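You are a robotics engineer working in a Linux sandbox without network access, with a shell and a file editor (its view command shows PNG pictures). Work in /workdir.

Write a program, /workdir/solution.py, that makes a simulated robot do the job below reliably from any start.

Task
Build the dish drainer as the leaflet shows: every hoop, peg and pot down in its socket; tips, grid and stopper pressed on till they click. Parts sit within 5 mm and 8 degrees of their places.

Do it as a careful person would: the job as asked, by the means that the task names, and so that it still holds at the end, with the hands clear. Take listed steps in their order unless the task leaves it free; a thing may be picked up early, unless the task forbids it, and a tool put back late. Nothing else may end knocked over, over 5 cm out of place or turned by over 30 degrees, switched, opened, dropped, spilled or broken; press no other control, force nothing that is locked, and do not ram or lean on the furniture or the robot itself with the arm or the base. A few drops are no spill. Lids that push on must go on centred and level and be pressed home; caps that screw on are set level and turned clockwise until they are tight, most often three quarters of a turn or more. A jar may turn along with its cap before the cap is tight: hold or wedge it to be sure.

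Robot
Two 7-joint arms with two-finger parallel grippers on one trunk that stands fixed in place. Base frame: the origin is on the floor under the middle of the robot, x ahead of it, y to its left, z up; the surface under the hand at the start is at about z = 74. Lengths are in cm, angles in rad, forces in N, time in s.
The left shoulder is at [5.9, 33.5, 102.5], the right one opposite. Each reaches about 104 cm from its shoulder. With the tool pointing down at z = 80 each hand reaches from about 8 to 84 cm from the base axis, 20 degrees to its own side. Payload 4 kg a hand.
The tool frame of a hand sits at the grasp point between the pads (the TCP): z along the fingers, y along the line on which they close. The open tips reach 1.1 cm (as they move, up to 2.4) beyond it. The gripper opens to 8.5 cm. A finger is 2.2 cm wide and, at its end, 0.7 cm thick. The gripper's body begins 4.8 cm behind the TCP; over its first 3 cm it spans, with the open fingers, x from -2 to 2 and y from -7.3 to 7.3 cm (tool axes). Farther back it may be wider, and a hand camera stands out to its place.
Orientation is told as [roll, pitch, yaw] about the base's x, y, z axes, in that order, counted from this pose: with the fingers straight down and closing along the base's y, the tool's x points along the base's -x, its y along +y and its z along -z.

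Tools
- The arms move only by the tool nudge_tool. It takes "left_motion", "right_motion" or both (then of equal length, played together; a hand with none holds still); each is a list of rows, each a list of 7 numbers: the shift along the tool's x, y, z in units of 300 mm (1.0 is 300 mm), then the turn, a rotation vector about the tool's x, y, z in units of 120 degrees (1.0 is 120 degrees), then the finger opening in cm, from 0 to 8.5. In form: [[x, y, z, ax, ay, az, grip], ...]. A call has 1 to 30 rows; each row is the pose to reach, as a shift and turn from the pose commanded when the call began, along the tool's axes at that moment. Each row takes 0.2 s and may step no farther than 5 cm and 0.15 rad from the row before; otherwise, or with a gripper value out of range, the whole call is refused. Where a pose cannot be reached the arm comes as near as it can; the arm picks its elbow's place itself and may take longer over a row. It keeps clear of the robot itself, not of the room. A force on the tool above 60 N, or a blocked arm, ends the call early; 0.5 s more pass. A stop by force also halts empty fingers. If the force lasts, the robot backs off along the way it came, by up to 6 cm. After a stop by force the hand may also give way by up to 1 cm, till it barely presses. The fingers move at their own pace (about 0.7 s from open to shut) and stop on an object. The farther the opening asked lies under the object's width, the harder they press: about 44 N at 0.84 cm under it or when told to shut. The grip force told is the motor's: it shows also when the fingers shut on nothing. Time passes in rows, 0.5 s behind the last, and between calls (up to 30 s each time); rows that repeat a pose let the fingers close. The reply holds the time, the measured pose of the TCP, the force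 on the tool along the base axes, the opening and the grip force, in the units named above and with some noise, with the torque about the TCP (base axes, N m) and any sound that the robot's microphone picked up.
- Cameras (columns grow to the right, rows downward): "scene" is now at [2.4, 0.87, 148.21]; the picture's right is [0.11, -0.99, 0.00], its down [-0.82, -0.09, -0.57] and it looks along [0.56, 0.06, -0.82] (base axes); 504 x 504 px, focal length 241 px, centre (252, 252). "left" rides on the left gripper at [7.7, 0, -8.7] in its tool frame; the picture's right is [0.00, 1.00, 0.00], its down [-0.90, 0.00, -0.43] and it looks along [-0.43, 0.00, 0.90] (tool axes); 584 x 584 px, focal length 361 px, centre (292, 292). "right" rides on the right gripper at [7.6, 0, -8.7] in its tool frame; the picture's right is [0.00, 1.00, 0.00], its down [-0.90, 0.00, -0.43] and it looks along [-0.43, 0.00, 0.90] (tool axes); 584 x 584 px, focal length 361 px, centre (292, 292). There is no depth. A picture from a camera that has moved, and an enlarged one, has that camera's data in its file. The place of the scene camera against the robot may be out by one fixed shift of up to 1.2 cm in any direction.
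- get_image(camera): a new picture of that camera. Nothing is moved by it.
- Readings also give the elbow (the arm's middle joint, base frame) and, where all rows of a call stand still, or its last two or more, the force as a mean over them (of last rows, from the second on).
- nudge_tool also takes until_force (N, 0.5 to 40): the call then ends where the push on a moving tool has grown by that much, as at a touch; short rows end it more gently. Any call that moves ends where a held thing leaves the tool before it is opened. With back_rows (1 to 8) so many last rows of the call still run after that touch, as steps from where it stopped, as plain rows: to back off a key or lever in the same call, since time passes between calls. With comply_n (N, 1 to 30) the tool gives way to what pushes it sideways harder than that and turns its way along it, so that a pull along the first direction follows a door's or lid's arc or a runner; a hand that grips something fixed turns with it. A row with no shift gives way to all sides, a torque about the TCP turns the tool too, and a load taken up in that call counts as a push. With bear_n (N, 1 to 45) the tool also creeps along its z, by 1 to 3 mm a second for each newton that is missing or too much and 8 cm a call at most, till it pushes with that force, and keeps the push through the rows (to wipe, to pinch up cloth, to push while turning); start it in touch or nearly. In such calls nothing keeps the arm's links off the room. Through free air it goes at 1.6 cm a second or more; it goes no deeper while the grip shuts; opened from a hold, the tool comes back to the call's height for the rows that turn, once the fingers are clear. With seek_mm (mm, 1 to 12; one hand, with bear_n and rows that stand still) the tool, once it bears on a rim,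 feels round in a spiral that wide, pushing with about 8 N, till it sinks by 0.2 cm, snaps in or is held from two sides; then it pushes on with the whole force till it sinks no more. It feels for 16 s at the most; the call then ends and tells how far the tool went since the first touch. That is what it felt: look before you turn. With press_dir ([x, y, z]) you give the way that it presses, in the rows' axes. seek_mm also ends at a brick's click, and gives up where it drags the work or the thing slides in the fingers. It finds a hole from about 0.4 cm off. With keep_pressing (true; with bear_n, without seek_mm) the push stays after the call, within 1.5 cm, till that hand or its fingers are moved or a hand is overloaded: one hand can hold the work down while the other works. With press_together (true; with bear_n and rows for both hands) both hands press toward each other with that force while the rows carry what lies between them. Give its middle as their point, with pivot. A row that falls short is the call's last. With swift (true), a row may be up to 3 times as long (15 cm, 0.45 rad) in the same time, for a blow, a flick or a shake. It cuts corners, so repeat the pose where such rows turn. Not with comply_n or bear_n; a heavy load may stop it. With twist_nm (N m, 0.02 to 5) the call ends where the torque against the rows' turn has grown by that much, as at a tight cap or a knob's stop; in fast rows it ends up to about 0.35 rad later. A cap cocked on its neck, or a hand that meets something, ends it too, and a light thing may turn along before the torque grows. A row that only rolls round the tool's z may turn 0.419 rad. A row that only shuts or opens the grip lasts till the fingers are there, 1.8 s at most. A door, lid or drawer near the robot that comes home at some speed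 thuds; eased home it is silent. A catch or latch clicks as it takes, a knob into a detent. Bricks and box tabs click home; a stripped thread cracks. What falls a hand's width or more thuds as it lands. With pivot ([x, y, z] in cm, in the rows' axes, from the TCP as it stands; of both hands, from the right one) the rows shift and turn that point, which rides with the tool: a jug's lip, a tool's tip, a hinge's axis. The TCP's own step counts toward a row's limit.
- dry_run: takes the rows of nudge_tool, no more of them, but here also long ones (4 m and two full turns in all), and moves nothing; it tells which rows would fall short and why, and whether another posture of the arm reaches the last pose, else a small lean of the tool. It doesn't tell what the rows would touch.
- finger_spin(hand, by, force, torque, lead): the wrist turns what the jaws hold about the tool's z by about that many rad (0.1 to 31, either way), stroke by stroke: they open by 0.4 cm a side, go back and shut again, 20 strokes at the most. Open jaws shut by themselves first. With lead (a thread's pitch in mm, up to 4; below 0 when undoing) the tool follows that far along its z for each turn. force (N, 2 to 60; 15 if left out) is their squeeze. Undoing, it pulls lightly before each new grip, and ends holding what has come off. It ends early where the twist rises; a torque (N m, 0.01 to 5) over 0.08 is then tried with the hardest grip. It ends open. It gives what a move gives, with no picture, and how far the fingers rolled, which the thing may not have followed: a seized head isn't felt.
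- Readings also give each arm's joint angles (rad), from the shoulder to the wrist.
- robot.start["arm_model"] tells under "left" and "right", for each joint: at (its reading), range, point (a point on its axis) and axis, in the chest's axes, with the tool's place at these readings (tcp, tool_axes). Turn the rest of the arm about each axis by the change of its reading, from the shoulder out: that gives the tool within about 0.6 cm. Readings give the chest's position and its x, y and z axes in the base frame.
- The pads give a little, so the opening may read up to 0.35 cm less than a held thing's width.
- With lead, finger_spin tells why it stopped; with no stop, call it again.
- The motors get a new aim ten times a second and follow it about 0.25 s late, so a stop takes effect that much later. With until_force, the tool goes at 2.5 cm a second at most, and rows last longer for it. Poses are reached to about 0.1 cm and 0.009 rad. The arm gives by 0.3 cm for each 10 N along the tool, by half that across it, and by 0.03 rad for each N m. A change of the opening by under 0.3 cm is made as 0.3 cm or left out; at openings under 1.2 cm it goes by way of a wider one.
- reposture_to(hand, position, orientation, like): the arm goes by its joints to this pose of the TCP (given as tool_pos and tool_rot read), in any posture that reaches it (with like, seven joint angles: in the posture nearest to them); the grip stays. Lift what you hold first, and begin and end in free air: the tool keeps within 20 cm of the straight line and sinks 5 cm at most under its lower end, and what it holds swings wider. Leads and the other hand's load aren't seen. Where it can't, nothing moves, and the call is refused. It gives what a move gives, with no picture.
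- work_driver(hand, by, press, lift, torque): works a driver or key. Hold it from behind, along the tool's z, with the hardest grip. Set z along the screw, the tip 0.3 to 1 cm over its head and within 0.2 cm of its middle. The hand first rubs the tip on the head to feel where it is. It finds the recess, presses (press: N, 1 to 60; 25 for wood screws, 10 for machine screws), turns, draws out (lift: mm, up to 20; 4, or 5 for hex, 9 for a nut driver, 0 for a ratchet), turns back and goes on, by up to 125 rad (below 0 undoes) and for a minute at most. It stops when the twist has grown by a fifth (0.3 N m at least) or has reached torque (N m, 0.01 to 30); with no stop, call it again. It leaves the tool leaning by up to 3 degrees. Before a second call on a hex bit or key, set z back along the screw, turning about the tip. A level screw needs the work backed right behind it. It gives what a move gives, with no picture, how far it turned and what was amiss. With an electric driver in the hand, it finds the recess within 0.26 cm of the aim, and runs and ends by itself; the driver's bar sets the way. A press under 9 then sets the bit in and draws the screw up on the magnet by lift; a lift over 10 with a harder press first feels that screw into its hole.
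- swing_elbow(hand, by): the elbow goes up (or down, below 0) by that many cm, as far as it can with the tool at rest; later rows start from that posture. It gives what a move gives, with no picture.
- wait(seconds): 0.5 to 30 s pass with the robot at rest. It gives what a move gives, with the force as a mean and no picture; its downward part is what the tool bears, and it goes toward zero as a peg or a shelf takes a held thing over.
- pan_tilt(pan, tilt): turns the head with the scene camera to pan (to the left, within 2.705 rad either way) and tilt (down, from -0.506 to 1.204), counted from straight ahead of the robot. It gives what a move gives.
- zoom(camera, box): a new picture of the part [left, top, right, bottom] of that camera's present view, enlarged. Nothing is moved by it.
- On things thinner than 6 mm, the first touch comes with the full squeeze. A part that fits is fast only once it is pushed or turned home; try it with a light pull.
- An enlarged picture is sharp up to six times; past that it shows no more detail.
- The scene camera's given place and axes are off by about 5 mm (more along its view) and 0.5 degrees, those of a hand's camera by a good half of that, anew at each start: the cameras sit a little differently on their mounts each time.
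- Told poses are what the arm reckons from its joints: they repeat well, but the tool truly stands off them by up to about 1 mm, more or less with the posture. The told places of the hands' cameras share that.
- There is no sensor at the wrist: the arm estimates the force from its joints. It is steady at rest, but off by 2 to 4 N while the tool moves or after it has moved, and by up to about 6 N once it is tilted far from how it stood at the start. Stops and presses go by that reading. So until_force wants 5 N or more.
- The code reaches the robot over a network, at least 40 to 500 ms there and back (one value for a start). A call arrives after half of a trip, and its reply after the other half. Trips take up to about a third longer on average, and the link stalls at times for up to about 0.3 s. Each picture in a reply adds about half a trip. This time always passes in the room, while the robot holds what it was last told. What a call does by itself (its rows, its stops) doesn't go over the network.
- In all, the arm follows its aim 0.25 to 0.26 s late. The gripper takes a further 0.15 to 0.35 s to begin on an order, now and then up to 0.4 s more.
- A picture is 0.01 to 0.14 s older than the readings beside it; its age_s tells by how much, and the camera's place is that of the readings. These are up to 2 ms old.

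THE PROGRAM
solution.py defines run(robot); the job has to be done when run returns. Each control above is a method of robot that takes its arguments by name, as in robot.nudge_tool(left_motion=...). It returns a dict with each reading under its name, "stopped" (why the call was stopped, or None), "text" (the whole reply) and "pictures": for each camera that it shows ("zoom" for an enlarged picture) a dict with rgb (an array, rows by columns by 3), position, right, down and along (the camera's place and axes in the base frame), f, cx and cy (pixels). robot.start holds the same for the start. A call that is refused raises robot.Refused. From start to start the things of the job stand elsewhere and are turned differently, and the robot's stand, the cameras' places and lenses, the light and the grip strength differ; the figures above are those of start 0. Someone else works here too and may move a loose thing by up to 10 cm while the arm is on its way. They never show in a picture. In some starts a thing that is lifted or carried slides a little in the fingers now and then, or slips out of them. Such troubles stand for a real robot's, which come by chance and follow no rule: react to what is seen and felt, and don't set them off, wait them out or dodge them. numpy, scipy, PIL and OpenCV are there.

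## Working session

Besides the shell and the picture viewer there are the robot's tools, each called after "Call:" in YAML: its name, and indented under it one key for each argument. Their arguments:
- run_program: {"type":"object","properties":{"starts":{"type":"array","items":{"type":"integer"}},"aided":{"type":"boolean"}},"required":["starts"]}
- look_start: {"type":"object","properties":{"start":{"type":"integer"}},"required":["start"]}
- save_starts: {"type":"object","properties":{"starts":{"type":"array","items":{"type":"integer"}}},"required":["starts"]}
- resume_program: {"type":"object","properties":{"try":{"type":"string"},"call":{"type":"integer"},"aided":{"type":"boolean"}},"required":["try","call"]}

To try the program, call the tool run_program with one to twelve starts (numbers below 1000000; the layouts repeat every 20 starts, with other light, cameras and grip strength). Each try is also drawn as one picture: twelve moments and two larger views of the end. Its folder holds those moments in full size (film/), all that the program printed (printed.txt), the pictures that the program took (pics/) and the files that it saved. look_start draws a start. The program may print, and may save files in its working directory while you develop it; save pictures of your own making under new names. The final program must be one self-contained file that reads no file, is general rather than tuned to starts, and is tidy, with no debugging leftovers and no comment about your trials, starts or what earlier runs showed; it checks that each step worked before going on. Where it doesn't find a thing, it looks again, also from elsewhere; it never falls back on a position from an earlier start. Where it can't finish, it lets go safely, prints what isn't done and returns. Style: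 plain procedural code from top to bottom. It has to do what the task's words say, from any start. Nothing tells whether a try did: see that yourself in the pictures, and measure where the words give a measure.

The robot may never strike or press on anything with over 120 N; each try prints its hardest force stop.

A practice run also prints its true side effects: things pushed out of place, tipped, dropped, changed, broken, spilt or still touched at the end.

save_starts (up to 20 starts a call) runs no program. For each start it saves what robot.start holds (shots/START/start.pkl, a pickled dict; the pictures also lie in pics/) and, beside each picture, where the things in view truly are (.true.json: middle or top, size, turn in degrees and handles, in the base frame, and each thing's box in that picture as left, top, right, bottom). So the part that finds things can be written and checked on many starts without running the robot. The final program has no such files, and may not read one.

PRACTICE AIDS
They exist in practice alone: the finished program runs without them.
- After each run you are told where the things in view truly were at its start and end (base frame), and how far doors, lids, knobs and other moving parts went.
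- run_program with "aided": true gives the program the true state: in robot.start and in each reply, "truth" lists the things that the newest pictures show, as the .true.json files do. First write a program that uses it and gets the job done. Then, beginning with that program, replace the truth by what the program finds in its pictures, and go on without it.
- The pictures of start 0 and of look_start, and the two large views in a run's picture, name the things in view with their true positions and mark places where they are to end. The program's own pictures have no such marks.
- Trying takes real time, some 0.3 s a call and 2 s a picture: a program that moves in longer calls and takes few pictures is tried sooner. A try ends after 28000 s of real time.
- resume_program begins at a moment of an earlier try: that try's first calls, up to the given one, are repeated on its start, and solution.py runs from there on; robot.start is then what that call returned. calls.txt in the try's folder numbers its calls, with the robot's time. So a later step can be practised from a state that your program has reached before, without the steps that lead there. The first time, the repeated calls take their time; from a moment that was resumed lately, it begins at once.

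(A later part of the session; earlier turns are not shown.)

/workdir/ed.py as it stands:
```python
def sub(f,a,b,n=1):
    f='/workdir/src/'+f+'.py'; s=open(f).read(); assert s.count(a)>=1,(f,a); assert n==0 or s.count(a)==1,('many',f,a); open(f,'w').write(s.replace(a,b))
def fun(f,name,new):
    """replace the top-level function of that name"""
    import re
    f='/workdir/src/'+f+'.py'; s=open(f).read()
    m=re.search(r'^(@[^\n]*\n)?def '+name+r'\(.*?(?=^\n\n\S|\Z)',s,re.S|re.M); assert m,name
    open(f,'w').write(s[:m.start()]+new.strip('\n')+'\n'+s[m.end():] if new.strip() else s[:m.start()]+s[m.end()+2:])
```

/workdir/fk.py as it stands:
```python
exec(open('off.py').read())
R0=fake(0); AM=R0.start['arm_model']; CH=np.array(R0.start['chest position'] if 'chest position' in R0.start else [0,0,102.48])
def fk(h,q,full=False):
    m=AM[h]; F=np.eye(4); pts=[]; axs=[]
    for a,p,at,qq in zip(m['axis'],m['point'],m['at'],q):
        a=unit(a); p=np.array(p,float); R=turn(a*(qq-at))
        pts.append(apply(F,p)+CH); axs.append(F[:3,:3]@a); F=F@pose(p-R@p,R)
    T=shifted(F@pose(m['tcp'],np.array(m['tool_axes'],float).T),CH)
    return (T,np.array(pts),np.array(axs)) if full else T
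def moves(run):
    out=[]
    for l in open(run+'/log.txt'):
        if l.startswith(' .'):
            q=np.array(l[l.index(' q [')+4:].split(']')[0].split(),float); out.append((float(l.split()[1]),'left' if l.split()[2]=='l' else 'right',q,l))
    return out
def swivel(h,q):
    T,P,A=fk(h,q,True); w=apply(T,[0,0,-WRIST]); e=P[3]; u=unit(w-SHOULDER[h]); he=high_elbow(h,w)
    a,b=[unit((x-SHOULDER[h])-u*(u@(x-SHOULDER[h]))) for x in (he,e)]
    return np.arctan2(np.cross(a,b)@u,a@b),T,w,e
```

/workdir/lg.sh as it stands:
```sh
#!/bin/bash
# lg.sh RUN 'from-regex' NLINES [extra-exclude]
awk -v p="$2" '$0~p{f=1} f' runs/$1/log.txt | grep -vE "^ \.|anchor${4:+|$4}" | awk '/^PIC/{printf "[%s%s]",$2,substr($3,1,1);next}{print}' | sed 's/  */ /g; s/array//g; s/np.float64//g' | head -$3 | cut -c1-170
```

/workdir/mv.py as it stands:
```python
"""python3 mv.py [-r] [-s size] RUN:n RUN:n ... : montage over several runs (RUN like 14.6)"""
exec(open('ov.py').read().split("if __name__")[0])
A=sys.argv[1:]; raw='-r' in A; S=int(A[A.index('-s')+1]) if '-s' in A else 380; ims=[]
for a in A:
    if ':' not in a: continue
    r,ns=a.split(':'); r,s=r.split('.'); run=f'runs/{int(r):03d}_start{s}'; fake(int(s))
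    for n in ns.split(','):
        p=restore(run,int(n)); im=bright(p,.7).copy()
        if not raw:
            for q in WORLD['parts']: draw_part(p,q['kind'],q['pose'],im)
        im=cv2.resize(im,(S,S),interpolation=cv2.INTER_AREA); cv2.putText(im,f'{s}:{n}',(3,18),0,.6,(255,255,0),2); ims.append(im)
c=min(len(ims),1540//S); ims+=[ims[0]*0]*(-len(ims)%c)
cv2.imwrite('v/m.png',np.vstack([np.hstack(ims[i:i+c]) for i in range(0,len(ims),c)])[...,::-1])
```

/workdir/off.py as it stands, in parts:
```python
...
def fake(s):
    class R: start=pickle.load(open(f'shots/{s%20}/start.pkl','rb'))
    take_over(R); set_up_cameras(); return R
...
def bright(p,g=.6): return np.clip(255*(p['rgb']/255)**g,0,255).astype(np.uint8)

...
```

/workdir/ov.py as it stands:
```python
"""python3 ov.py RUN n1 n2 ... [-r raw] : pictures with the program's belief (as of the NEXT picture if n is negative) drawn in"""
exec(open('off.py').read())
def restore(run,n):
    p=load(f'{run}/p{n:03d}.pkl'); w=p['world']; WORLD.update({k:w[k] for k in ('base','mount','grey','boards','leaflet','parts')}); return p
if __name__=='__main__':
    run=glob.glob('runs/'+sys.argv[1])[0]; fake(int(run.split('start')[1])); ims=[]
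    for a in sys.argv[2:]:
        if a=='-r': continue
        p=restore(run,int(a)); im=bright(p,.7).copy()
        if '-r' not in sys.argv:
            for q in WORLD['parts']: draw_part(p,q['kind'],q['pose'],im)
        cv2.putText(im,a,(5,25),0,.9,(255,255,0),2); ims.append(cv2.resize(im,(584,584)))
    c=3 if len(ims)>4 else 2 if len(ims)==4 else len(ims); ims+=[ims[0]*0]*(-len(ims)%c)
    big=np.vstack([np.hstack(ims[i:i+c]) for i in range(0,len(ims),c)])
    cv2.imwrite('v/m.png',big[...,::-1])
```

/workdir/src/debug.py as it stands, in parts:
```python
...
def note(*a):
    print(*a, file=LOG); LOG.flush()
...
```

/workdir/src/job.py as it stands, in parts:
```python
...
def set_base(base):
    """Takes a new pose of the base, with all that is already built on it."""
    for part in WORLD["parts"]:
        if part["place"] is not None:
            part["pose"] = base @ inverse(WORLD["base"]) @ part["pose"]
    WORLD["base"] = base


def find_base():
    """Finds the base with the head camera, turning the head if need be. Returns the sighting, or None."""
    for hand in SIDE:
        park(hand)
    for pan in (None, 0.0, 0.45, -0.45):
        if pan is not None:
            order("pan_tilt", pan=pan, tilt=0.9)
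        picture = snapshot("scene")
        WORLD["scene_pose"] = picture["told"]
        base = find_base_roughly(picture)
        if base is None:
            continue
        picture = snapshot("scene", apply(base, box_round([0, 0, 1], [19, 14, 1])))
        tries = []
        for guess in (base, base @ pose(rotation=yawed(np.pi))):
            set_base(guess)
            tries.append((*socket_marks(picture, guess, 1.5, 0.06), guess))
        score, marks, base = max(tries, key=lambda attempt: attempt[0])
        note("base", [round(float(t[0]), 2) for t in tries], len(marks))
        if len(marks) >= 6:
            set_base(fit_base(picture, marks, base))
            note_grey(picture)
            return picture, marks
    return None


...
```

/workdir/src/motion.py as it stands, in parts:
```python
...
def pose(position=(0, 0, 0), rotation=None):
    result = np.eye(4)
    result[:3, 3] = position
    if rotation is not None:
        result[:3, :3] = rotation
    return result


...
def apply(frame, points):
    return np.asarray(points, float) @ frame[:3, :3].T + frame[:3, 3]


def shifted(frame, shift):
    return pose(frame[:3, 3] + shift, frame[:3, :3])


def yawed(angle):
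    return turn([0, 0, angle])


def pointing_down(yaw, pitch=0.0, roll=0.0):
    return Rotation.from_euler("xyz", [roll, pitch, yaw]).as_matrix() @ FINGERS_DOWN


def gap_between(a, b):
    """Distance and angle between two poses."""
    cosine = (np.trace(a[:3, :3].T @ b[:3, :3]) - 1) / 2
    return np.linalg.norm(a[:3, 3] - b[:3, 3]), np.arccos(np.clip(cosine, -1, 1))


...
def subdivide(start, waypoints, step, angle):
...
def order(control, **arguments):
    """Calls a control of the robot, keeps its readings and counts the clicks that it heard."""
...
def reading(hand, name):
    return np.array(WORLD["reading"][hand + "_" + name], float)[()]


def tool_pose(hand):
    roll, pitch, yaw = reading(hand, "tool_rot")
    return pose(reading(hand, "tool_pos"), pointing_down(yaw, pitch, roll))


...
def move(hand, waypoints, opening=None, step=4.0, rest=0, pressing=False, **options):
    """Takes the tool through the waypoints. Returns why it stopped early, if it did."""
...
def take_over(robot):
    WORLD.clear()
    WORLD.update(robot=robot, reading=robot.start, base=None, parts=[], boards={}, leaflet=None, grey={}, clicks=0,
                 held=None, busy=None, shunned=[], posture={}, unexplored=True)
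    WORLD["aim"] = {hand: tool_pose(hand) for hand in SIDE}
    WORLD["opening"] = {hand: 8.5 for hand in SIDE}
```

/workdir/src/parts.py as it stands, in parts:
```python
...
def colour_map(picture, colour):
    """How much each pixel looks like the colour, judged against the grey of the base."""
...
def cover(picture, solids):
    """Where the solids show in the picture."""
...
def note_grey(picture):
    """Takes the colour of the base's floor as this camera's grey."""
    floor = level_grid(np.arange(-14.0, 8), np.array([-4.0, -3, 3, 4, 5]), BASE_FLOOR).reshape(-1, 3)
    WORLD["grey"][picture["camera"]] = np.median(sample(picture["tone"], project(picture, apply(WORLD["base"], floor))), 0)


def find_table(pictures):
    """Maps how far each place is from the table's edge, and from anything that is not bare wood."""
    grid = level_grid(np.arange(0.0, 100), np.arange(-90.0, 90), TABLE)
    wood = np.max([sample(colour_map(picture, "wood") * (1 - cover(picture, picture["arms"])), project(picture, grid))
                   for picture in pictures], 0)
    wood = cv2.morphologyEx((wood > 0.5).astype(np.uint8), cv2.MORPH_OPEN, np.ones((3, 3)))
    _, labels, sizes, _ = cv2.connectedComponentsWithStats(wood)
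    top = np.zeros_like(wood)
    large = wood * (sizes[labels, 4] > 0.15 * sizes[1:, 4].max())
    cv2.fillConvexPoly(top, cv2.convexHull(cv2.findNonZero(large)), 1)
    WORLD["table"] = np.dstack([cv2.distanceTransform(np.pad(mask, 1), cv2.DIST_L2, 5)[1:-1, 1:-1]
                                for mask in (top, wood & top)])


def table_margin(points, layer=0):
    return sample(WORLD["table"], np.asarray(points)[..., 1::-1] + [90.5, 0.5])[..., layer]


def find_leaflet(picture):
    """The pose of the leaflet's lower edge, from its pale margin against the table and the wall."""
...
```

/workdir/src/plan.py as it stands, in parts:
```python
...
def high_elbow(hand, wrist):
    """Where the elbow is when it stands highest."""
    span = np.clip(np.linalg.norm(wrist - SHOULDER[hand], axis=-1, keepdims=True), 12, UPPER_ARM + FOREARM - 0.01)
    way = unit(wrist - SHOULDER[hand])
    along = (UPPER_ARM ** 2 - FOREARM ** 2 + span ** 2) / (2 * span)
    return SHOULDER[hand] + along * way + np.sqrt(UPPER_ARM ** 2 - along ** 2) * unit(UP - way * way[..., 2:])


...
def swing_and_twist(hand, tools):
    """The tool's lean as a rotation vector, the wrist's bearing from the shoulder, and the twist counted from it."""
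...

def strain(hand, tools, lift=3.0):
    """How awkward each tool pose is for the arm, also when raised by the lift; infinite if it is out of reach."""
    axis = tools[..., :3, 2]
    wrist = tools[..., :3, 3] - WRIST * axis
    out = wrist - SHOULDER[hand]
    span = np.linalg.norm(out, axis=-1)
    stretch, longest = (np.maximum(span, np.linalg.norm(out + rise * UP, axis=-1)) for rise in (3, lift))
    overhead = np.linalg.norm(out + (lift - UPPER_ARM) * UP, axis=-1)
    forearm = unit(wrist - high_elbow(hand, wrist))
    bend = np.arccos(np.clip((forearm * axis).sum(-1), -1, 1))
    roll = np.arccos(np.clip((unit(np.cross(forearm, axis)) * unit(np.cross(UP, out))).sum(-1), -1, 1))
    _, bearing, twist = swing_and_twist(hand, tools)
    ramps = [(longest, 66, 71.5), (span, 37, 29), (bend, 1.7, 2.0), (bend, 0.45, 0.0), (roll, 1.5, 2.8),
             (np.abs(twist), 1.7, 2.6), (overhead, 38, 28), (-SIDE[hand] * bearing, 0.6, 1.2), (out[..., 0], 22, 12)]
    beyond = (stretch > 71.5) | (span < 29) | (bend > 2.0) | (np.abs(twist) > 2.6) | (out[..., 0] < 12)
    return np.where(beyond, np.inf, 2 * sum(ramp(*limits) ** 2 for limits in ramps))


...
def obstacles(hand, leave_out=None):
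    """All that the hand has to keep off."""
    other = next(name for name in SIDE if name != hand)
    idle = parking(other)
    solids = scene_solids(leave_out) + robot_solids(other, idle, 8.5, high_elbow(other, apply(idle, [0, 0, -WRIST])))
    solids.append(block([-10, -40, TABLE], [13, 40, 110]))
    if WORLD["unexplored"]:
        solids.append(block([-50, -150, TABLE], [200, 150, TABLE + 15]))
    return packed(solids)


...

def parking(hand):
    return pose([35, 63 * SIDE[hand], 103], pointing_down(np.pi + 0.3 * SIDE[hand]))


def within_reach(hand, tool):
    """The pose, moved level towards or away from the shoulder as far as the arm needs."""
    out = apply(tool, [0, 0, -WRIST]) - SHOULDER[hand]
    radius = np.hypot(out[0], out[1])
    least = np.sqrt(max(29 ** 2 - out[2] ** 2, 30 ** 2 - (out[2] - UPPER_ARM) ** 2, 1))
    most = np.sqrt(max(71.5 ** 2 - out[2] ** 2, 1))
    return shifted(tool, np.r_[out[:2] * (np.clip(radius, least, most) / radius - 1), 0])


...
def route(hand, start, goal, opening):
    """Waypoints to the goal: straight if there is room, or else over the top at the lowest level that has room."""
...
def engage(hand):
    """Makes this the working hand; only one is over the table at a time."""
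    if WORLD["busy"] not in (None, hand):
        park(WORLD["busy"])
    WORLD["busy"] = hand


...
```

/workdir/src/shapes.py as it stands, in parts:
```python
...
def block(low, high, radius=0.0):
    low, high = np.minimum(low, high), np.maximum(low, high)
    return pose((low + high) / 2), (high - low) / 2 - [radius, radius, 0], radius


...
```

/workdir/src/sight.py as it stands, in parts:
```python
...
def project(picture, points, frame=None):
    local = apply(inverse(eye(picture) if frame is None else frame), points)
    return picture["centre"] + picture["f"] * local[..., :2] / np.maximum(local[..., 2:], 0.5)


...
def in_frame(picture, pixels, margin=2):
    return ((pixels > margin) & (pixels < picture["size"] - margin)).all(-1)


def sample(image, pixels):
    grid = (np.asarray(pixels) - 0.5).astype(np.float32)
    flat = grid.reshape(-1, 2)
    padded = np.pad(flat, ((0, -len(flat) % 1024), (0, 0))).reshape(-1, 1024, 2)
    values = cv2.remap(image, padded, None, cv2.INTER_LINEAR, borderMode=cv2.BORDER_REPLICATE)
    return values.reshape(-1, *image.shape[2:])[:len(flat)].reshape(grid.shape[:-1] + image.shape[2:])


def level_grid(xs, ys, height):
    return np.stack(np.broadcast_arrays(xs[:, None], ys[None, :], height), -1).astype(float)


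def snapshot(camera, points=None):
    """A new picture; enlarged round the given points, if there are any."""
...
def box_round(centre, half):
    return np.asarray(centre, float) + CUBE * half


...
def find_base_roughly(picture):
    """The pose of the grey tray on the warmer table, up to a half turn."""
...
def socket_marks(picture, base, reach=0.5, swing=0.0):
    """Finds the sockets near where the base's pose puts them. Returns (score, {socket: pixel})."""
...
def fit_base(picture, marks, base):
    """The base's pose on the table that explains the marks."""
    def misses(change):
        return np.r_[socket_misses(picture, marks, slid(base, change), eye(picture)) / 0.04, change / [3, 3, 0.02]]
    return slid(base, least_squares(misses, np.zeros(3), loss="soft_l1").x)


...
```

```bash
cd /workdir; cat > t16.py <<'EOF'
exec(open('fk.py').read())
import collections
rows=[]
for run in glob.glob('runs/014_*'):
    last={}
    for t,h,q,l in moves(run):
        s,T,w,e=swivel(h,q)
        if h in last:
            s0,T0,w0=last[h]
            tw=swing_and_twist(h,T)[2]-swing_and_twist(h,T0)[2]
            sw=np.linalg.norm(swing_and_twist(h,T)[0]-swing_and_twist(h,T0)[0])
            rows.append((s-s0,tw,sw,np.linalg.norm(w-w0),s0,h=='right',np.linalg.norm(e-high_elbow(h,w))))
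        last[h]=s,T,w
r=np.array(rows); big=r[r[:,3]>5]
print(len(big),np.percentile(np.abs(big[:,0]),[50,75,90,97,99,100]))
print('abs swivel',np.percentile(np.abs(big[:,4]),[50,75,90,97,99,100]))
for x in big[np.argsort(-np.abs(big[:,0]))[:12]]: print(x)
EOF
OMP_NUM_THREADS=1 python3 t16.py; cat > t17.py <<'EOF'
exec(open('ov.py').read().split("if __name__")[0])
ims=[]
for s in (0,2,5,9,14,18):
    run=f'runs/014_start{s}'; fake(s); p=restore(run,3); ims.append(bright(p))
cv2.imwrite('v/m.png',np.vstack([np.hstack(ims[:3]),np.hstack(ims[3:])])[...,::-1])
EOF
python3 t17.py
```

```text
2570 [0.11 0.21 0.33 0.48 0.77 1.27]
abs swivel [0.3  0.59 0.86 1.1  1.31 2.08]
[ 1.27  0.47  1.77 50.59 -0.14  1.   25.24]
[ 1.22  0.38  1.59 36.13 -0.35  1.   22.69]
[ 1.18  0.3   1.48 52.1  -0.44  1.   16.96]
[ 1.11  2.16  1.48 64.37  0.42  1.   31.32]
[ 0.98  0.88  1.81 40.71 -0.17  1.   20.83]
[-0.98  0.05  1.03 32.61  0.24  1.   21.14]
[ 0.98  0.1   0.94 36.07 -0.69  1.    6.32]
[ 0.96  1.64  1.09 42.29  0.85  1.   41.56]
[ 0.93 -0.45  1.14 55.53  0.02  1.   16.58]
[ 0.9   2.57  1.32 57.16  0.19  0.   20.64]
[ 0.88  0.28  1.52 39.7  -0.09  1.   22.84]
[-0.88 -2.23  0.53 48.51  1.09  0.    4.21]
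```

View /workdir/v/m.png

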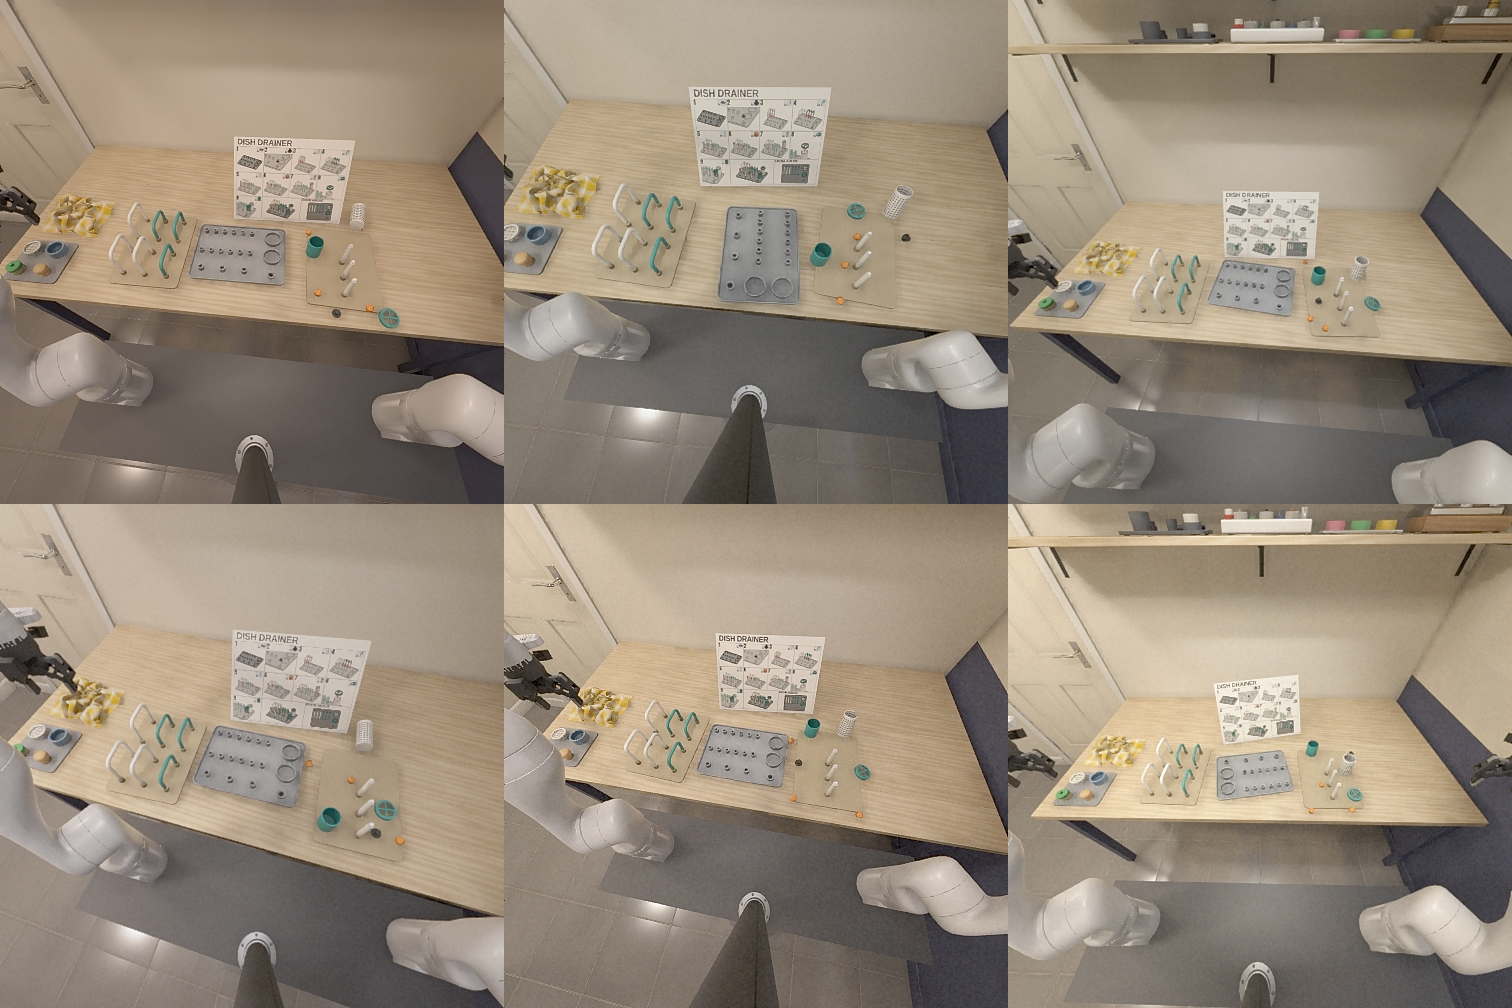

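```bash
cd /workdir
cat > e1.py <<'EOF'
from ed import *
sub('motion','held=None, busy=None, shunned=[], posture={}, unexplored=True)','held=None, busy=None, shunned=[], posture={}, unexplored=True, ends=(-80.0, 80.0))')
fun('parts','find_table','''
def find_table(pictures):
    """Maps how far each place is from the table's edge, and from anything that is not bare wood."""
    grid = level_grid(np.arange(0.0, 100), np.arange(-110.0, 110), TABLE)
    wood = np.zeros(grid.shape[:2])
    for picture in pictures:
        pixels = project(picture, grid)
        seen = sample(colour_map(picture, "wood") * (1 - cover(picture, picture["arms"])), pixels)
        wood = np.maximum(wood, seen * in_frame(picture, pixels))
    wood = cv2.morphologyEx((wood > 0.5).astype(np.uint8), cv2.MORPH_OPEN, np.ones((3, 3)))
    _, labels, sizes, _ = cv2.connectedComponentsWithStats(wood)
    top = np.zeros_like(wood)
    large = wood * (sizes[labels, 4] > 0.15 * sizes[1:, 4].max())
    cv2.fillConvexPoly(top, cv2.convexHull(cv2.findNonZero(large)), 1)
    WORLD["table"] = np.dstack([cv2.distanceTransform(np.pad(mask, 1), cv2.DIST_L2, 5)[1:-1, 1:-1]
                                for mask in (top, wood & top)])
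    WORLD["ends"] = grid[0, np.flatnonzero(top.mean(0) > 0.3)[[0, -1]], 1]
    note("table ends", WORLD["ends"])
''')
sub('parts','[90.5, 0.5]','[110.5, 0.5]')
sub('plan','''def strain(hand, tools, lift=3.0):''','''def side_room(points):
    """How far the points are from the table's ends, beyond which there may be a wall."""
    return np.minimum(points[..., 1] - WORLD["ends"][0], WORLD["ends"][1] - points[..., 1])


def strain(hand, tools, lift=3.0):''')
sub('plan','''(-SIDE[hand] * bearing, 0.6, 1.2), (out[..., 0], 22, 12)]
    beyond = (stretch > 71.5) | (span < 29) | (bend > 2.0) | (np.abs(twist) > 2.6) | (out[..., 0] < 12)
''','''(-SIDE[hand] * bearing, 0.6, 1.2), (out[..., 0], 22, 12),
             (side_room(wrist), 26, 15)]
    beyond = ((stretch > 71.5) | (span < 29) | (bend > 2.0) | (np.abs(twist) > 2.6) | (out[..., 0] < 12)
              | (side_room(wrist) < 15))
''')
sub('plan','''    solids.append(block([-10, -40, TABLE], [13, 40, 110]))
''','''    solids.append(block([-10, -40, TABLE], [13, 40, 110]))
    solids += [block([-50, end - 4 * np.sign(end), TABLE], [200, 2 * end, 200]) for end in WORLD["ends"]]
''')
fun('plan','parking','''
def parking(hand):
    y = np.clip(63 * SIDE[hand], WORLD["ends"][0] + 19, WORLD["ends"][1] - 19)
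    return pose([35, y, 103], pointing_down(np.pi + 0.3 * SIDE[hand]))
''')
sub('plan','''    return shifted(tool, np.r_[out[:2] * (np.clip(radius, least, most) / radius - 1), 0])
''','''    shift = out[:2] * (np.clip(radius, least, most) / radius - 1)
    y = SHOULDER[hand][1] + out[1]
    shift[1] = np.clip(y + shift[1], WORLD["ends"][0] + 14, WORLD["ends"][1] - 14) - y
    return shifted(tool, [*shift, 0])
''')
sub('plan','''"""The pose, moved level towards or away from the shoulder as far as the arm needs."""''','''"""The pose, moved level as far as the arm needs to reach it and to stay off the walls."""''')
fun('plan','travel','''
def raise_elbow(hand):
    """Swings the elbow back up if it has sagged to one side."""
    gap = high_elbow(hand, apply(tool_pose(hand), [0, 0, -WRIST])) - reading(hand, "elbow")
    if np.linalg.norm(gap) > 10 and gap[2] > 0.5:
        with contextlib.suppress(WORLD["robot"].Refused):
            t = WORLD["reading"]["time_s"]; r = order("swing_elbow", hand=hand, by=float(gap[2] + 1))
            note("  elbow", hand, gap, high_elbow(hand, apply(tool_pose(hand), [0, 0, -WRIST])) - reading(hand, "elbow"), round(r["time_s"] - t, 1), (tool_pose(hand) - WORLD["aim"][hand])[:3, 3], r["stopped"] or "")


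def travel(hand, goal, opening=None):
    """Takes the hand to the goal, round all that is known. Returns whether it got there."""
    engage(hand)
    opening = WORLD["opening"][hand] if opening is None else opening
    waypoints = route(hand, WORLD["aim"][hand], goal, max(opening, reading(hand, "opening")))
    if opening > WORLD["opening"][hand] + 0.3 and gap_between(WORLD["aim"][hand], waypoints[0])[0] > 1:
        move(hand, waypoints[:1], step=4.8)
    poses = subdivide(WORLD["aim"][hand], waypoints, 4.8 if WORLD["held"] is None else 3.5, 0.14) + [goal]
    legs = np.array_split(poses, len(poses) // 14 + 1)
    for leg in legs:
        if len(poses) > 5:
            raise_elbow(hand)
        if move(hand, list(leg), opening, step=4.8, rest=leg is legs[-1]):
            break
    distance, swing = gap_between(goal, tool_pose(hand))
    return distance < 0.5 and swing < 0.04
''')
fun('job','find_base','''
def turn_head(pan):
    order("pan_tilt", pan=pan, tilt=0.9)
    picture = snapshot("scene")
    WORLD["scene_pose"] = picture["told"]
    return picture


def find_base(picture):
    """Finds the base in a head picture, and then its sockets in an enlarged one. Returns the sighting, or None."""
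    base = find_base_roughly(picture)
    if base is None:
        return None
    picture = snapshot("scene", apply(base, box_round([0, 0, 1], [19, 14, 1])))
    tries = []
    for guess in (base, base @ pose(rotation=yawed(np.pi))):
        set_base(guess)
        tries.append((*socket_marks(picture, guess, 1.5, 0.06), guess))
    score, marks, base = max(tries, key=lambda attempt: attempt[0])
    note("base", [round(float(t[0]), 2) for t in tries], len(marks))
    if len(marks) < 6:
        return None
    set_base(fit_base(picture, marks, base))
    note_grey(picture)
    return picture, marks
''')
EOF
python3 e1.py; grep -n "find_base\|find_table" src/*.py; cat mock.py | head -70
```

```text
src/job.py:20:def find_base(picture):
src/job.py:22:    base = find_base_roughly(picture)
src/job.py:41:    sighting = find_base()
src/job.py:47:    find_table([scene])
src/job.py:364:            find_base()
src/parts.py:334:def find_table(pictures):
src/sight.py:90:def find_base_roughly(picture):
"""Crude kinematic stand-in for the robot, to catch programming errors: python3 mock.py LAYOUT [drop_at_pick_n ...]"""
exec(open('off.py').read())
import copy, io
s=int(sys.argv[1]); DROPS=[int(a) for a in sys.argv[2:]]
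P,T=survey_run(s); W=pickle.load(open(f'v/world{s}.pkl','rb')); BASE=WORLD['base']; START=pickle.load(open(f'shots/{s}/start.pkl','rb'))
PLACE=dict(WORLD['camera_place']); SCENE=WORLD['scene_pose']; WORLD.update(W); FIX=fixture_solids()
RGB={'white':(235,232,225),'teal':(20,130,120),'orange':(240,110,20),'black':(25,25,25)}
rng=np.random.default_rng(s)
class Refused(Exception): pass
class Mock:
    Refused=Refused
    def __init__(m):
        m.start=START; m.t=0; m.tool={h:pose(START[h+'_tool_pos'],pointing_down(*START[h+'_tool_rot'][::-1])) for h in SIDE}; m.op={h:8.5 for h in SIDE}
        m.parts=copy.deepcopy(W['parts']); m.held=None; m.picks=0; m.heard=''; m.carried=0
    def reply(m,stopped=None,**k):
        r=dict(stopped=stopped,text=m.heard,time_s=round(m.t,1),**k); m.heard=''
        for h in SIDE:
            t=m.tool[h]; r.update({h+'_tool_pos':t[:3,3].tolist(),h+'_tool_rot':Rotation.from_matrix(t[:3,:3]@FINGERS_DOWN).as_euler('xyz').tolist(),h+'_ft_force':[0,0,0],h+'_opening':m.op[h],h+'_joint angles':[0,0,0,1,0,1,0],h+'_elbow':high_elbow(h,apply(t,[0,0,-WRIST])).tolist()})
        r['truth']=[dict(name=p['kind'],centre=middle_of(p['kind'],p['pose']),tilt=round(np.degrees(tilt_of(p['pose'])))) for p in m.parts]
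        return r
    def settle(m,p,drop=False):
        k=p['kind']; F=p['pose']
        for step,xyz in SEATS.items():
            S=BASE@pose(xyz)
            if step[0]==k and not drop and np.linalg.norm((S-F)[:2,3])<.5 and abs(S[2,3]-F[2,3])<1.5: p['pose']=S; return
        tl=np.degrees(tilt_of(F)); rest=0 if tl<=RIGHTS_ITSELF.get(k,0)+5 else min(RESTS[k],key=lambda r:abs(r-tl)); R=frame_along([0,0,0],F[:3,2])[:3,:3]@turn([0,np.radians(rest-tl),0]); c=middle_of(k,F)
        if drop:
            for _ in range(99):
                R=yawed(rng.uniform(0,7))@turn([0,np.radians(rng.choice(RESTS[k][1:] or [0])),0]); c2=c+[*rng.normal(0,6,2),0]; G=resting(k,R,c2,floor_height(c2[None])[0])
                if c2[0]>BASE[0,3]-15 and distances(packed(FIX+[x for q in m.parts if q is not p for x in part_solids(q['kind'],q['pose'])]),apply(G,SURFACE[k])).min()>-.1: break
            c=c2; print('DROPPED',k,c)
        p['pose']=resting(k,R,c,floor_height(c[None])[0])
    def dry_run(m,**k): return dict(text='every row is in reach',stopped=None)
    def pan_tilt(m,**k): return m.reply()
    def reposture_to(m,hand,position,orientation,like): m.tool[hand]=pose(position,pointing_down(*orientation[::-1])); return m.reply()
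    def nudge_tool(m,left_motion=None,right_motion=None,until_force=None,**k):
        h='left' if left_motion else 'right'; rows=left_motion or right_motion; o=m.tool[h]; assert 1<=len(rows)<=30; m.t+=.7
        for r in rows:
            g=o@pose(np.array(r[:3])*30,turn(np.array(r[3:6])*np.radians(120))); d,a=gap_between(g,m.tool[h]); assert d<=5 and a<=.15,(d,a); m.tool[h]=g; m.t+=.2
            if m.held and m.held[0]==h:
                p=m.held[1]; p['pose']=g@m.held[2]; m.carried+=d
                if r[6]>m.op[h]: m.held=None; m.settle(p); m.op[h]=r[6]
                elif m.picks in DROPS and m.carried>12: m.held=None; m.settle(p,True); m.op[h]=0; return m.reply('the held thing left the tool')
                elif p['kind'] in CLICKS and until_force and r is rows[-1]: m.heard='heard: snap'
            else:
                for p in m.parts:
                    w=GRIPS[p['kind']][0]
                    if r[6]<w<m.op[h] and distances(packed(part_solids(p['kind'],p['pose'])),apply(g,[[x,0,finger_length(w)-.1] for x in (-.7,0,.7)])).min()<0: m.held=(h,p,inverse(g)@p['pose']); m.op[h]=w; m.picks+=1; m.carried=0
                if not(m.held and m.held[0]==h): m.op[h]=r[6]
            gap=distances(packed(FIX+[x for p in m.parts if not(m.held and p is m.held[1]) for x in part_solids(p['kind'],p['pose'])]),apply(g,hand_points(round(m.op[h],1))[0])).min()
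            if gap<-.3: print('HIT',h,round(float(gap),1),g[:3,3],round(m.t))
        return m.reply()
    def render(m,camera,box=None):
        raw=START['pictures'][camera]; n=len(raw['rgb']); E=SCENE if camera=='scene' else m.tool[camera]@PLACE[camera]; f,c=raw['f'],np.array([raw['cx'],raw['cy']])
        if box: z=584/(box[2]-box[0]); f*=z; c=(c-box[:2])*z; n=584
        im=np.full((n,n,3),(60,55,55),np.uint8); V=inverse(E); m.t+=.4
        def fill(pts,col):
            L=apply(V,pts); L=L[L[:,2]>1.5]
            if len(L)>2: cv2.fillConvexPoly(im,cv2.convexHull((np.clip(c+f*L[:,:2]/L[:,2:]-.5,-9e3,9e3)*16).astype(np.int32)),tuple(map(int,col)),cv2.LINE_AA,4)
        disc=lambda F,r,z=0:piece_points((F,[(z,r)]))
        fill(level_grid(np.linspace(BASE[0,3]-19,BASE[0,3]+50,15),np.linspace(-90,95,15),74).reshape(-1,3),(175,140,100))
        for F,hs in W['boards'].values(): fill(apply(F,CUBE*[16,12,.4]+[0,0,.4]),(150,125,88))
        fill(apply(W['leaflet']@LEAFLET_LEAN,CUBE*[0,21.1,15]+[0,0,15]),(230,228,225))
        fill(apply(BASE,CUBE*[16.5,12,.6]+[0,0,.6]),(110,108,108))
        for cen,i,o in SOCKETS.values():
            F=BASE@pose(cen); fill(np.r_[disc(F,o),disc(F,o,.7-cen[2])],(80,78,78)); fill(disc(F,o),(135,133,133)); fill(disc(F,i),(60,58,58))
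        items=[(apply(p['pose'],cl),np.array(RGB[COLOUR[p['kind']]]),p) for p in m.parts for cl in CLOUDS[p['kind']]]
        for h in SIDE: items+=[(apply(F,surface_points(hf,r,max(r/2,hf.max()))),(30,30,30),None) for F,hf,r in placed(m.tool[h],gripper_solids(m.op[h])[:8 if h==camera else None])]
        for pts,col,p in sorted(items,key=lambda it:-np.linalg.norm(it[0].mean(0)-E[:3,3])):
            fill(pts,col)
```

```bash
cd /workdir; for s in 0 1 3 6 9 14 17 18; do echo "-- $s"; grep -E "^==|^way|  held tip|carrier|inserted tip|PIC|before grasp tip" runs/014_start$s/log.txt | awk '/^== \(.tip/{on=1} /^== \(.cutlery/{on=0} on' | awk '/^PIC/{p=$2; next} /^way/{w=$0;next} /carrier/{c=$0; sub(/.*T /,"",c); sub(/tilt.*/,"",c); printf "p%s car%s ", p, c; next} /held tip/{x=$0; sub(/ *held tip /,"",x); s=x; sub(/ .*/,"",s); sub(/.*T /,"",x); printf "| %s %s ", s, x; next} /inserted/{print "L",$4, substr(w,index(w,"lean"),20)}' | tr -s ' ' | head -6; done
```

```text
-- 0
p163 car[0.05 0.05 0. ] | 1.0 [0.01 0.01 0.08] tilt 0/1 | 0.96 [0.01 0.01 0.08] tilt 0/1 L 0.55 lean', array([10., 1
-- 1
p82 car[-0.13 0.17 0. ] | 0.93 [-0.16 0.07 0.02] tilt 0/0 | 0.88 [-0.16 0.07 -0.01] tilt 2/0 L 0.62 lean', array([0., 0.
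p95 car[-0.15 0.14 0. ] | 0.85 [-0.14 0.12 0.05] tilt 0/0 | 0.82 [-0.16 0.14 0.07] tilt 1/0 L 0.43 lean', array([0., 0.
p102 car[-0.19 0.13 -0. ] | 0.9 [-0.2 0.15 0.03] tilt 1/1 | 0.88 [-0.23 0.17 -0.01] tilt 6/1 L 0.48 lean', array([30., 3
-- 3
p272 car[ 0.05 -0.02 -0. ] | 0.88 [0.06 0.03 0.06] tilt 1/1 | 0.87 [0.05 0.02 0.03] tilt 2/1 L 0.53 lean', array([10., 1
p279 car[-0.01 0.03 0. ] | 0.93 [-0.04 -0.01 0. ] tilt 1/1 | 0.91 [-0.03 0. 0.01] tilt 2/1 L 0.62 lean', array([0., 1.
p292 car[0.02 0.06 0. ] | 0.82 [-0.02 -0.03 0.01] tilt 1/0 | 0.8 [-0.02 -0.02 0.03] tilt 3/0 L 0.62 lean', array([0., 0.
-- 6
p80 car[-0.07 0. 0. ] | 0.82 [-0.02 -0.05 0.06] tilt 0/1 | 0.78 [-0.01 -0.05 0. ] tilt 1/1 L 0.54 lean', array([0., 0.
p87 car[-0.07 -0.02 -0. ] | 0.9 [-0.01 -0.08 -0.07] tilt 0/1 | 0.82 [-0.01 -0.08 -0.1 ] tilt 1/1 L 0.58 lean', array([0., 0.
p94 car[-0.08 0.05 -0.01] | 0.88 [-0.05 0.12 -0.04] tilt 0/1 | 0.85 [-0.03 0.13 -0.08] tilt 8/1 L 0.51 lean', array([10., 1
-- 9
p80 car[0.12 0.03 0. ] | 1.0 [0.02 0.11 0.07] tilt 0/0 | 0.96 [0.02 0.11 0.06] tilt 0/0 L 0.57 lean', array([0., 0.
p95 car[0.06 0.03 0. ] | 0.88 [ 0.23 0.07 -0.01] tilt 1/0 | 0.84 [ 0.24 0.05 -0.07] tilt 2/0 L 0.55 lean', array([0., 0.
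p102 car[ 0.15 0.06 -0.02] | 0.85 [ 0.02 -0.02 0.01] tilt 0/0 | 0.84 [ 0.01 -0.01 -0.06] tilt 1/0 L 0.4 lean', array([20., 2
-- 14
p90 car[0. 0.01 0. ] | 0.96 [ 0.08 -0.07 0.07] tilt 0/1 | 0.93 [0.06 0.05 0.22] tilt 3/1 L 0.59 lean', array([10., 1
p97 car[-0.03 0.04 -0. ] | 0.69 [-0.4 0.22 0.01] tilt 0/1 | 0.79 [-0.09 0.07 0.26] tilt 14/1 p99 car[-0.05 0.06 0. ] | 0.93 [-0.11 0.19 0.34] tilt 0/14 | 0.92 [-0.28 0.25 0.05] tilt 10/14 L 1.23 lean', array([0., 0.
p101 car[-0.04 0.05 0. ] | 0.94 [-0.12 0.2 0.34] tilt 1/13 | 0.94 [-0.27 0.26 0.08] tilt 9/13 L 1.25 lean', array([0., 0.
p103 car[-0.04 0.04 0. ] | 0.94 [-0.13 0.22 0.34] tilt 1/13 | 0.94 [-0.3 0.29 0.02] tilt 11/13 L 1.27 lean', array([0., 0.
p105 car[-0.06 0.06 0. ] | 0.97 [-0.08 0.23 0.42] tilt 1/13 | 0.95 [-0.22 0.28 0.15] tilt 9/13 L 1.3 lean', array([0., 0.
p107 car[-0.06 0.05 0. ] | 0.96 [-0.05 0.29 0.4 ] tilt 1/12 | 0.95 [-0.22 0.36 0.07] tilt 10/12 L 0.81 lean', array([0., 0.
-- 17
p104 car[0.07 0.01 0. ] | 0.96 [ 0.09 -0.09 -0.16] tilt 1/1 | 0.92 [ 0.1 -0.15 -0.09] tilt 2/1 L 0.41 lean', array([0., 0.
p117 car[-0.03 -0.08 0.01] | 0.97 [ 0.03 -0.14 0.12] tilt 1/1 | 0.92 [ 0.07 -0.28 -0.07] tilt 2/1 L 0.65 lean', array([0., 1.
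p119 car[ 0.05 -0.07 -1.4 ] | 0.98 [ 0.05 -0.17 0.06] tilt 1/0 | 0.94 [ 0.05 -0.17 0.04] tilt 1/0 L 0.61 lean', array([0., 1.
p126 car[ 0.04 -0.04 -0. ] | 0.93 [ 0.03 0.01 -0.02] tilt 0/0 | 0.92 [ 0.07 0.02 -0.02] tilt 7/0 L 0.6 lean', array([10., 1
-- 18
p81 car[-0.07 0.09 0. ] | 0.95 [-0.03 -0.03 0.12] tilt 0/1 | 0.91 [-0.04 -0.03 0.14] tilt 1/1 L 0.59 lean', array([10., 1
p88 car[-0.2 0.12 -0.02] | 0.77 [ 0.19 -0.04 0.12] tilt 0/5 | 0.75 [ 0.37 -0.09 0.03] tilt 2/5 L 0.77 lean', array([10., 4
p90 car[-0.03 0.09 0. ] | 0.88 [ 0.17 -0.02 0.09] tilt 1/6 | 0.85 [ 0.34 -0.07 0.04] tilt 4/6 L 0.54 lean', array([10., 4
p97 car[0.09 0.09 0.01] | 0.92 [ 0.29 -0.02 0.07] tilt 0/0 | 0.92 [ 0.39 -0.03 -0.03] tilt 4/0 L 0.58 lean', array([30., 3
```

```bash
cd /workdir; OMP_NUM_THREADS=1 python3 mv.py -r -s 385 14.14:96,97,98,99 14.18:87,88,96,97
```

```text
(no output)
```

View /workdir/v/m.png

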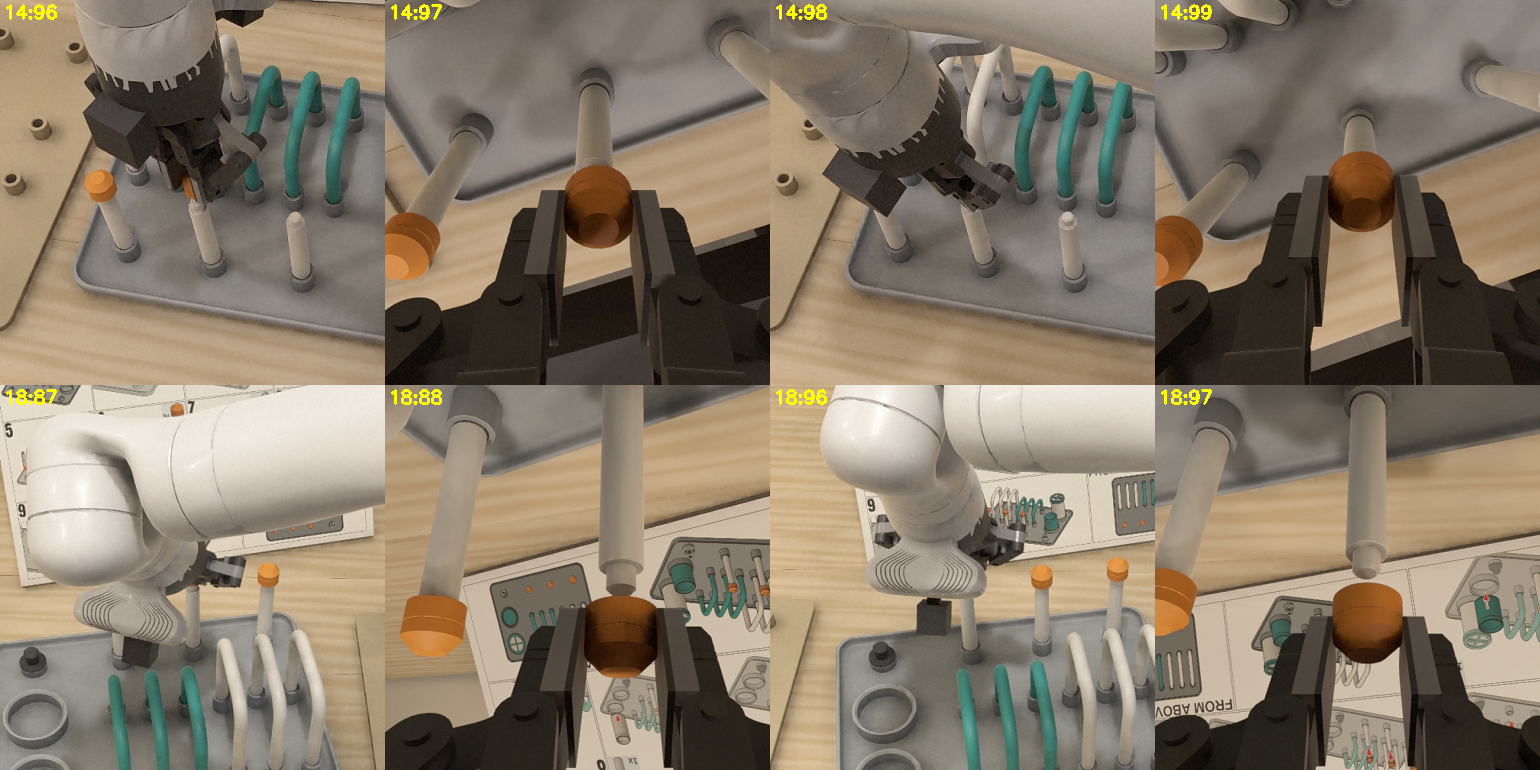

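```bash
cd /workdir; ./lg.sh 014_start14 "^== \(.tip., 1" 26 "fit|PIC" | cut -c1-190; echo; grep -h "before grasp" runs/014_start*/log.txt | awk '{x=$0; sub(/.*T \[/,"",x); sub(/\].*/,"",x); split(x,a," "); d=sqrt(a[1]^2+a[2]^2); if (d>0.2 && d<3) print substr($0,14,110)}' | head -40
```

```text
tip [-0.05  0.1   0.01] 0.91 1.0 T [-0.07  0.19  0.07] tilt 1/0
cutlery pot [-0.14  0.21 -0.01] 0.57 1.0 T [-0.12  0.36 -0.05] tilt 90/90
cutlery pot [0.04 0.06 0.02] 0.51 1.0 T [ 0.05  0.24 -0.06] tilt 90/90
grid [-0.46 -0.1  -0.02] 0.55 1.0 T [-0.5   0.2  -0.38] tilt 2/8
brush pot [-0.19 -0.24  0.02] 0.54 1.0 T [-0.3   0.1  -0.77] tilt 2/0
tall hoop [-0.11 -0.14  0.  ] 0.91 0.94 T [-0.26 -0.06 -0.06] tilt 0/0
tall hoop [-0.14 -0.13  0.  ] 0.9 0.94 T [-0.3  -0.08 -0.06] tilt 0/0
tall hoop [-0.02 -0.13  0.  ] 0.91 0.98 T [-0.22 -0.03 -0.06] tilt 0/0
low hoop [-0.1  -0.15 -0.  ] 0.95 0.95 T [-0.2  -0.06 -0.02] tilt 0/0
low hoop [-0.05 -0.13 -0.  ] 0.95 0.98 T [-0.18 -0.1  -0.02] tilt 0/0
peg [-0.03  0.01  0.  ] 0.84 0.85 T [-0.16  0.13 -0.  ] tilt 0/0
cutlery pot [-0.06  0.02  0.01] 0.8 1.0 T [-0.16  0.13 -0.05] tilt 90/90
grid [ 0.02  0.08 -0.01] 0.87 1.0 T [-0.22  0.14 -0.02] tilt 1/0
tip [-0.11  0.    0.  ] 0.92 1.0 T [-0.24  0.03  0.05] tilt 180/180
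tip [-0.1  -0.04 -0.  ] 0.89 1.0 T [-0.22 -0.1  -0.05] tilt 90/90
tip [ 0.09 -0.26  0.01] 0.91 1.0 T [-0.06 -0.29  0.06] tilt 135/135
tip [-0.14  0.13  0.01] 0.92 1.0 T [-0.29  0.12  0.07] tilt 1/0
tip [-0.04  0.11  0.01] 0.93 1.0 T [-0.26  0.34  0.06] tilt 1/0
tip [0.04 0.   0.  ] 0.86 1.0 T [ 0.07  0.42 -0.13] tilt 90/72
tip [-0.01  0.12 -0.  ] 0.94 1.0 T [-0.3   0.73 -0.23] tilt 135/48
tip [ 0.14  0.03 -0.  ] 0.86 1.0 T [ 0.13  0.35 -0.05] tilt 90/94
tip [-0.05  0.   -0.02] 0.85 1.0 T [-0.19  0.36 -0.04] tilt 89/90
tip [0.   0.01 0.01] 0.94 1.0 T [-0.17  0.37  0.07] tilt 1/0
tip [-0.22  0.17 -0.  ] 0.89 1.0 T [-0.24  0.14  0.13] tilt 28/26
cutlery pot [0.05 0.1  0.  ] 0.37 1.0 T [-0.33  1.    0.48] tilt 15/13
cutlery pot [-0.35  0.84  0.01] 0.72 1.0 T [-0.24  0.1   0.15] tilt 13/13
cutlery pot [-0.02  0.17  0.  ] 0.8 1.0 T [-0.24  0.21  0.08] tilt 13/13
grid [ 0.24  0.14 -0.  ] 0.62 1.0 T [0.   0.41 0.16] tilt 14/13
brush pot [-0.12 -0.13 -0.  ] 0.93 1.0 T [-0.26  0.1  -0.01] tilt 0/0
low hoop [-0.07 -0.   -0.05] 0.82 0.88 T [-0.18  0.2   0.03] tilt 89/90
tip [-0.    0.07 -0.01] 0.87 1.0 T [-0.2   0.18  0.04] tilt 41/36
cutlery pot [-0.14 -0.16  0.03] 0.91 1.0 T [-0.25 -0.11 -0.04] tilt 90/90
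cutlery pot [-0.14  0.01  0.01] 0.67 1.0 T [-0.22  0.13  0.03] tilt 180/0
cutlery pot [0.25 0.45 0.01] 0.7 1.0 T [ 0.17  0.58 -0.05] tilt 90/90
peg [-0.17 -0.22 -0.  ] 0.53 1.0 T [-0.31 -0.08  0.  ] tilt 0/0
tip [-0.01 -0.03  0.01] 0.95 1.0 T [-0.33 -0.08  0.05] tilt 0/0
tip [-0.05 -0.12 -0.  ] 0.9 1.0 T [-0.21 -0.03  0.04] tilt 0/0
cutlery pot [ 0.04  0.02 -0.01] 0.89 1.0 T [-0.21 -0.06  0.38] tilt 169/12
cutlery pot [-0.12  0.14  0.01] 0.72 1.0 T [-0.31  0.19 -0.04] tilt 90/90
cutlery pot [-0.11  0.11 -0.01] 0.72 1.0 T [-0.37  0.13 -0.02] tilt 0/0awk: warning: escape sequence `\(' treated as plain `('
awk: cmd. line:1: (FILENAME=runs/014_start14/log.txt FNR=1) fatal: invalid regexp: unbalanced (: /^== (.tip., 1/
```

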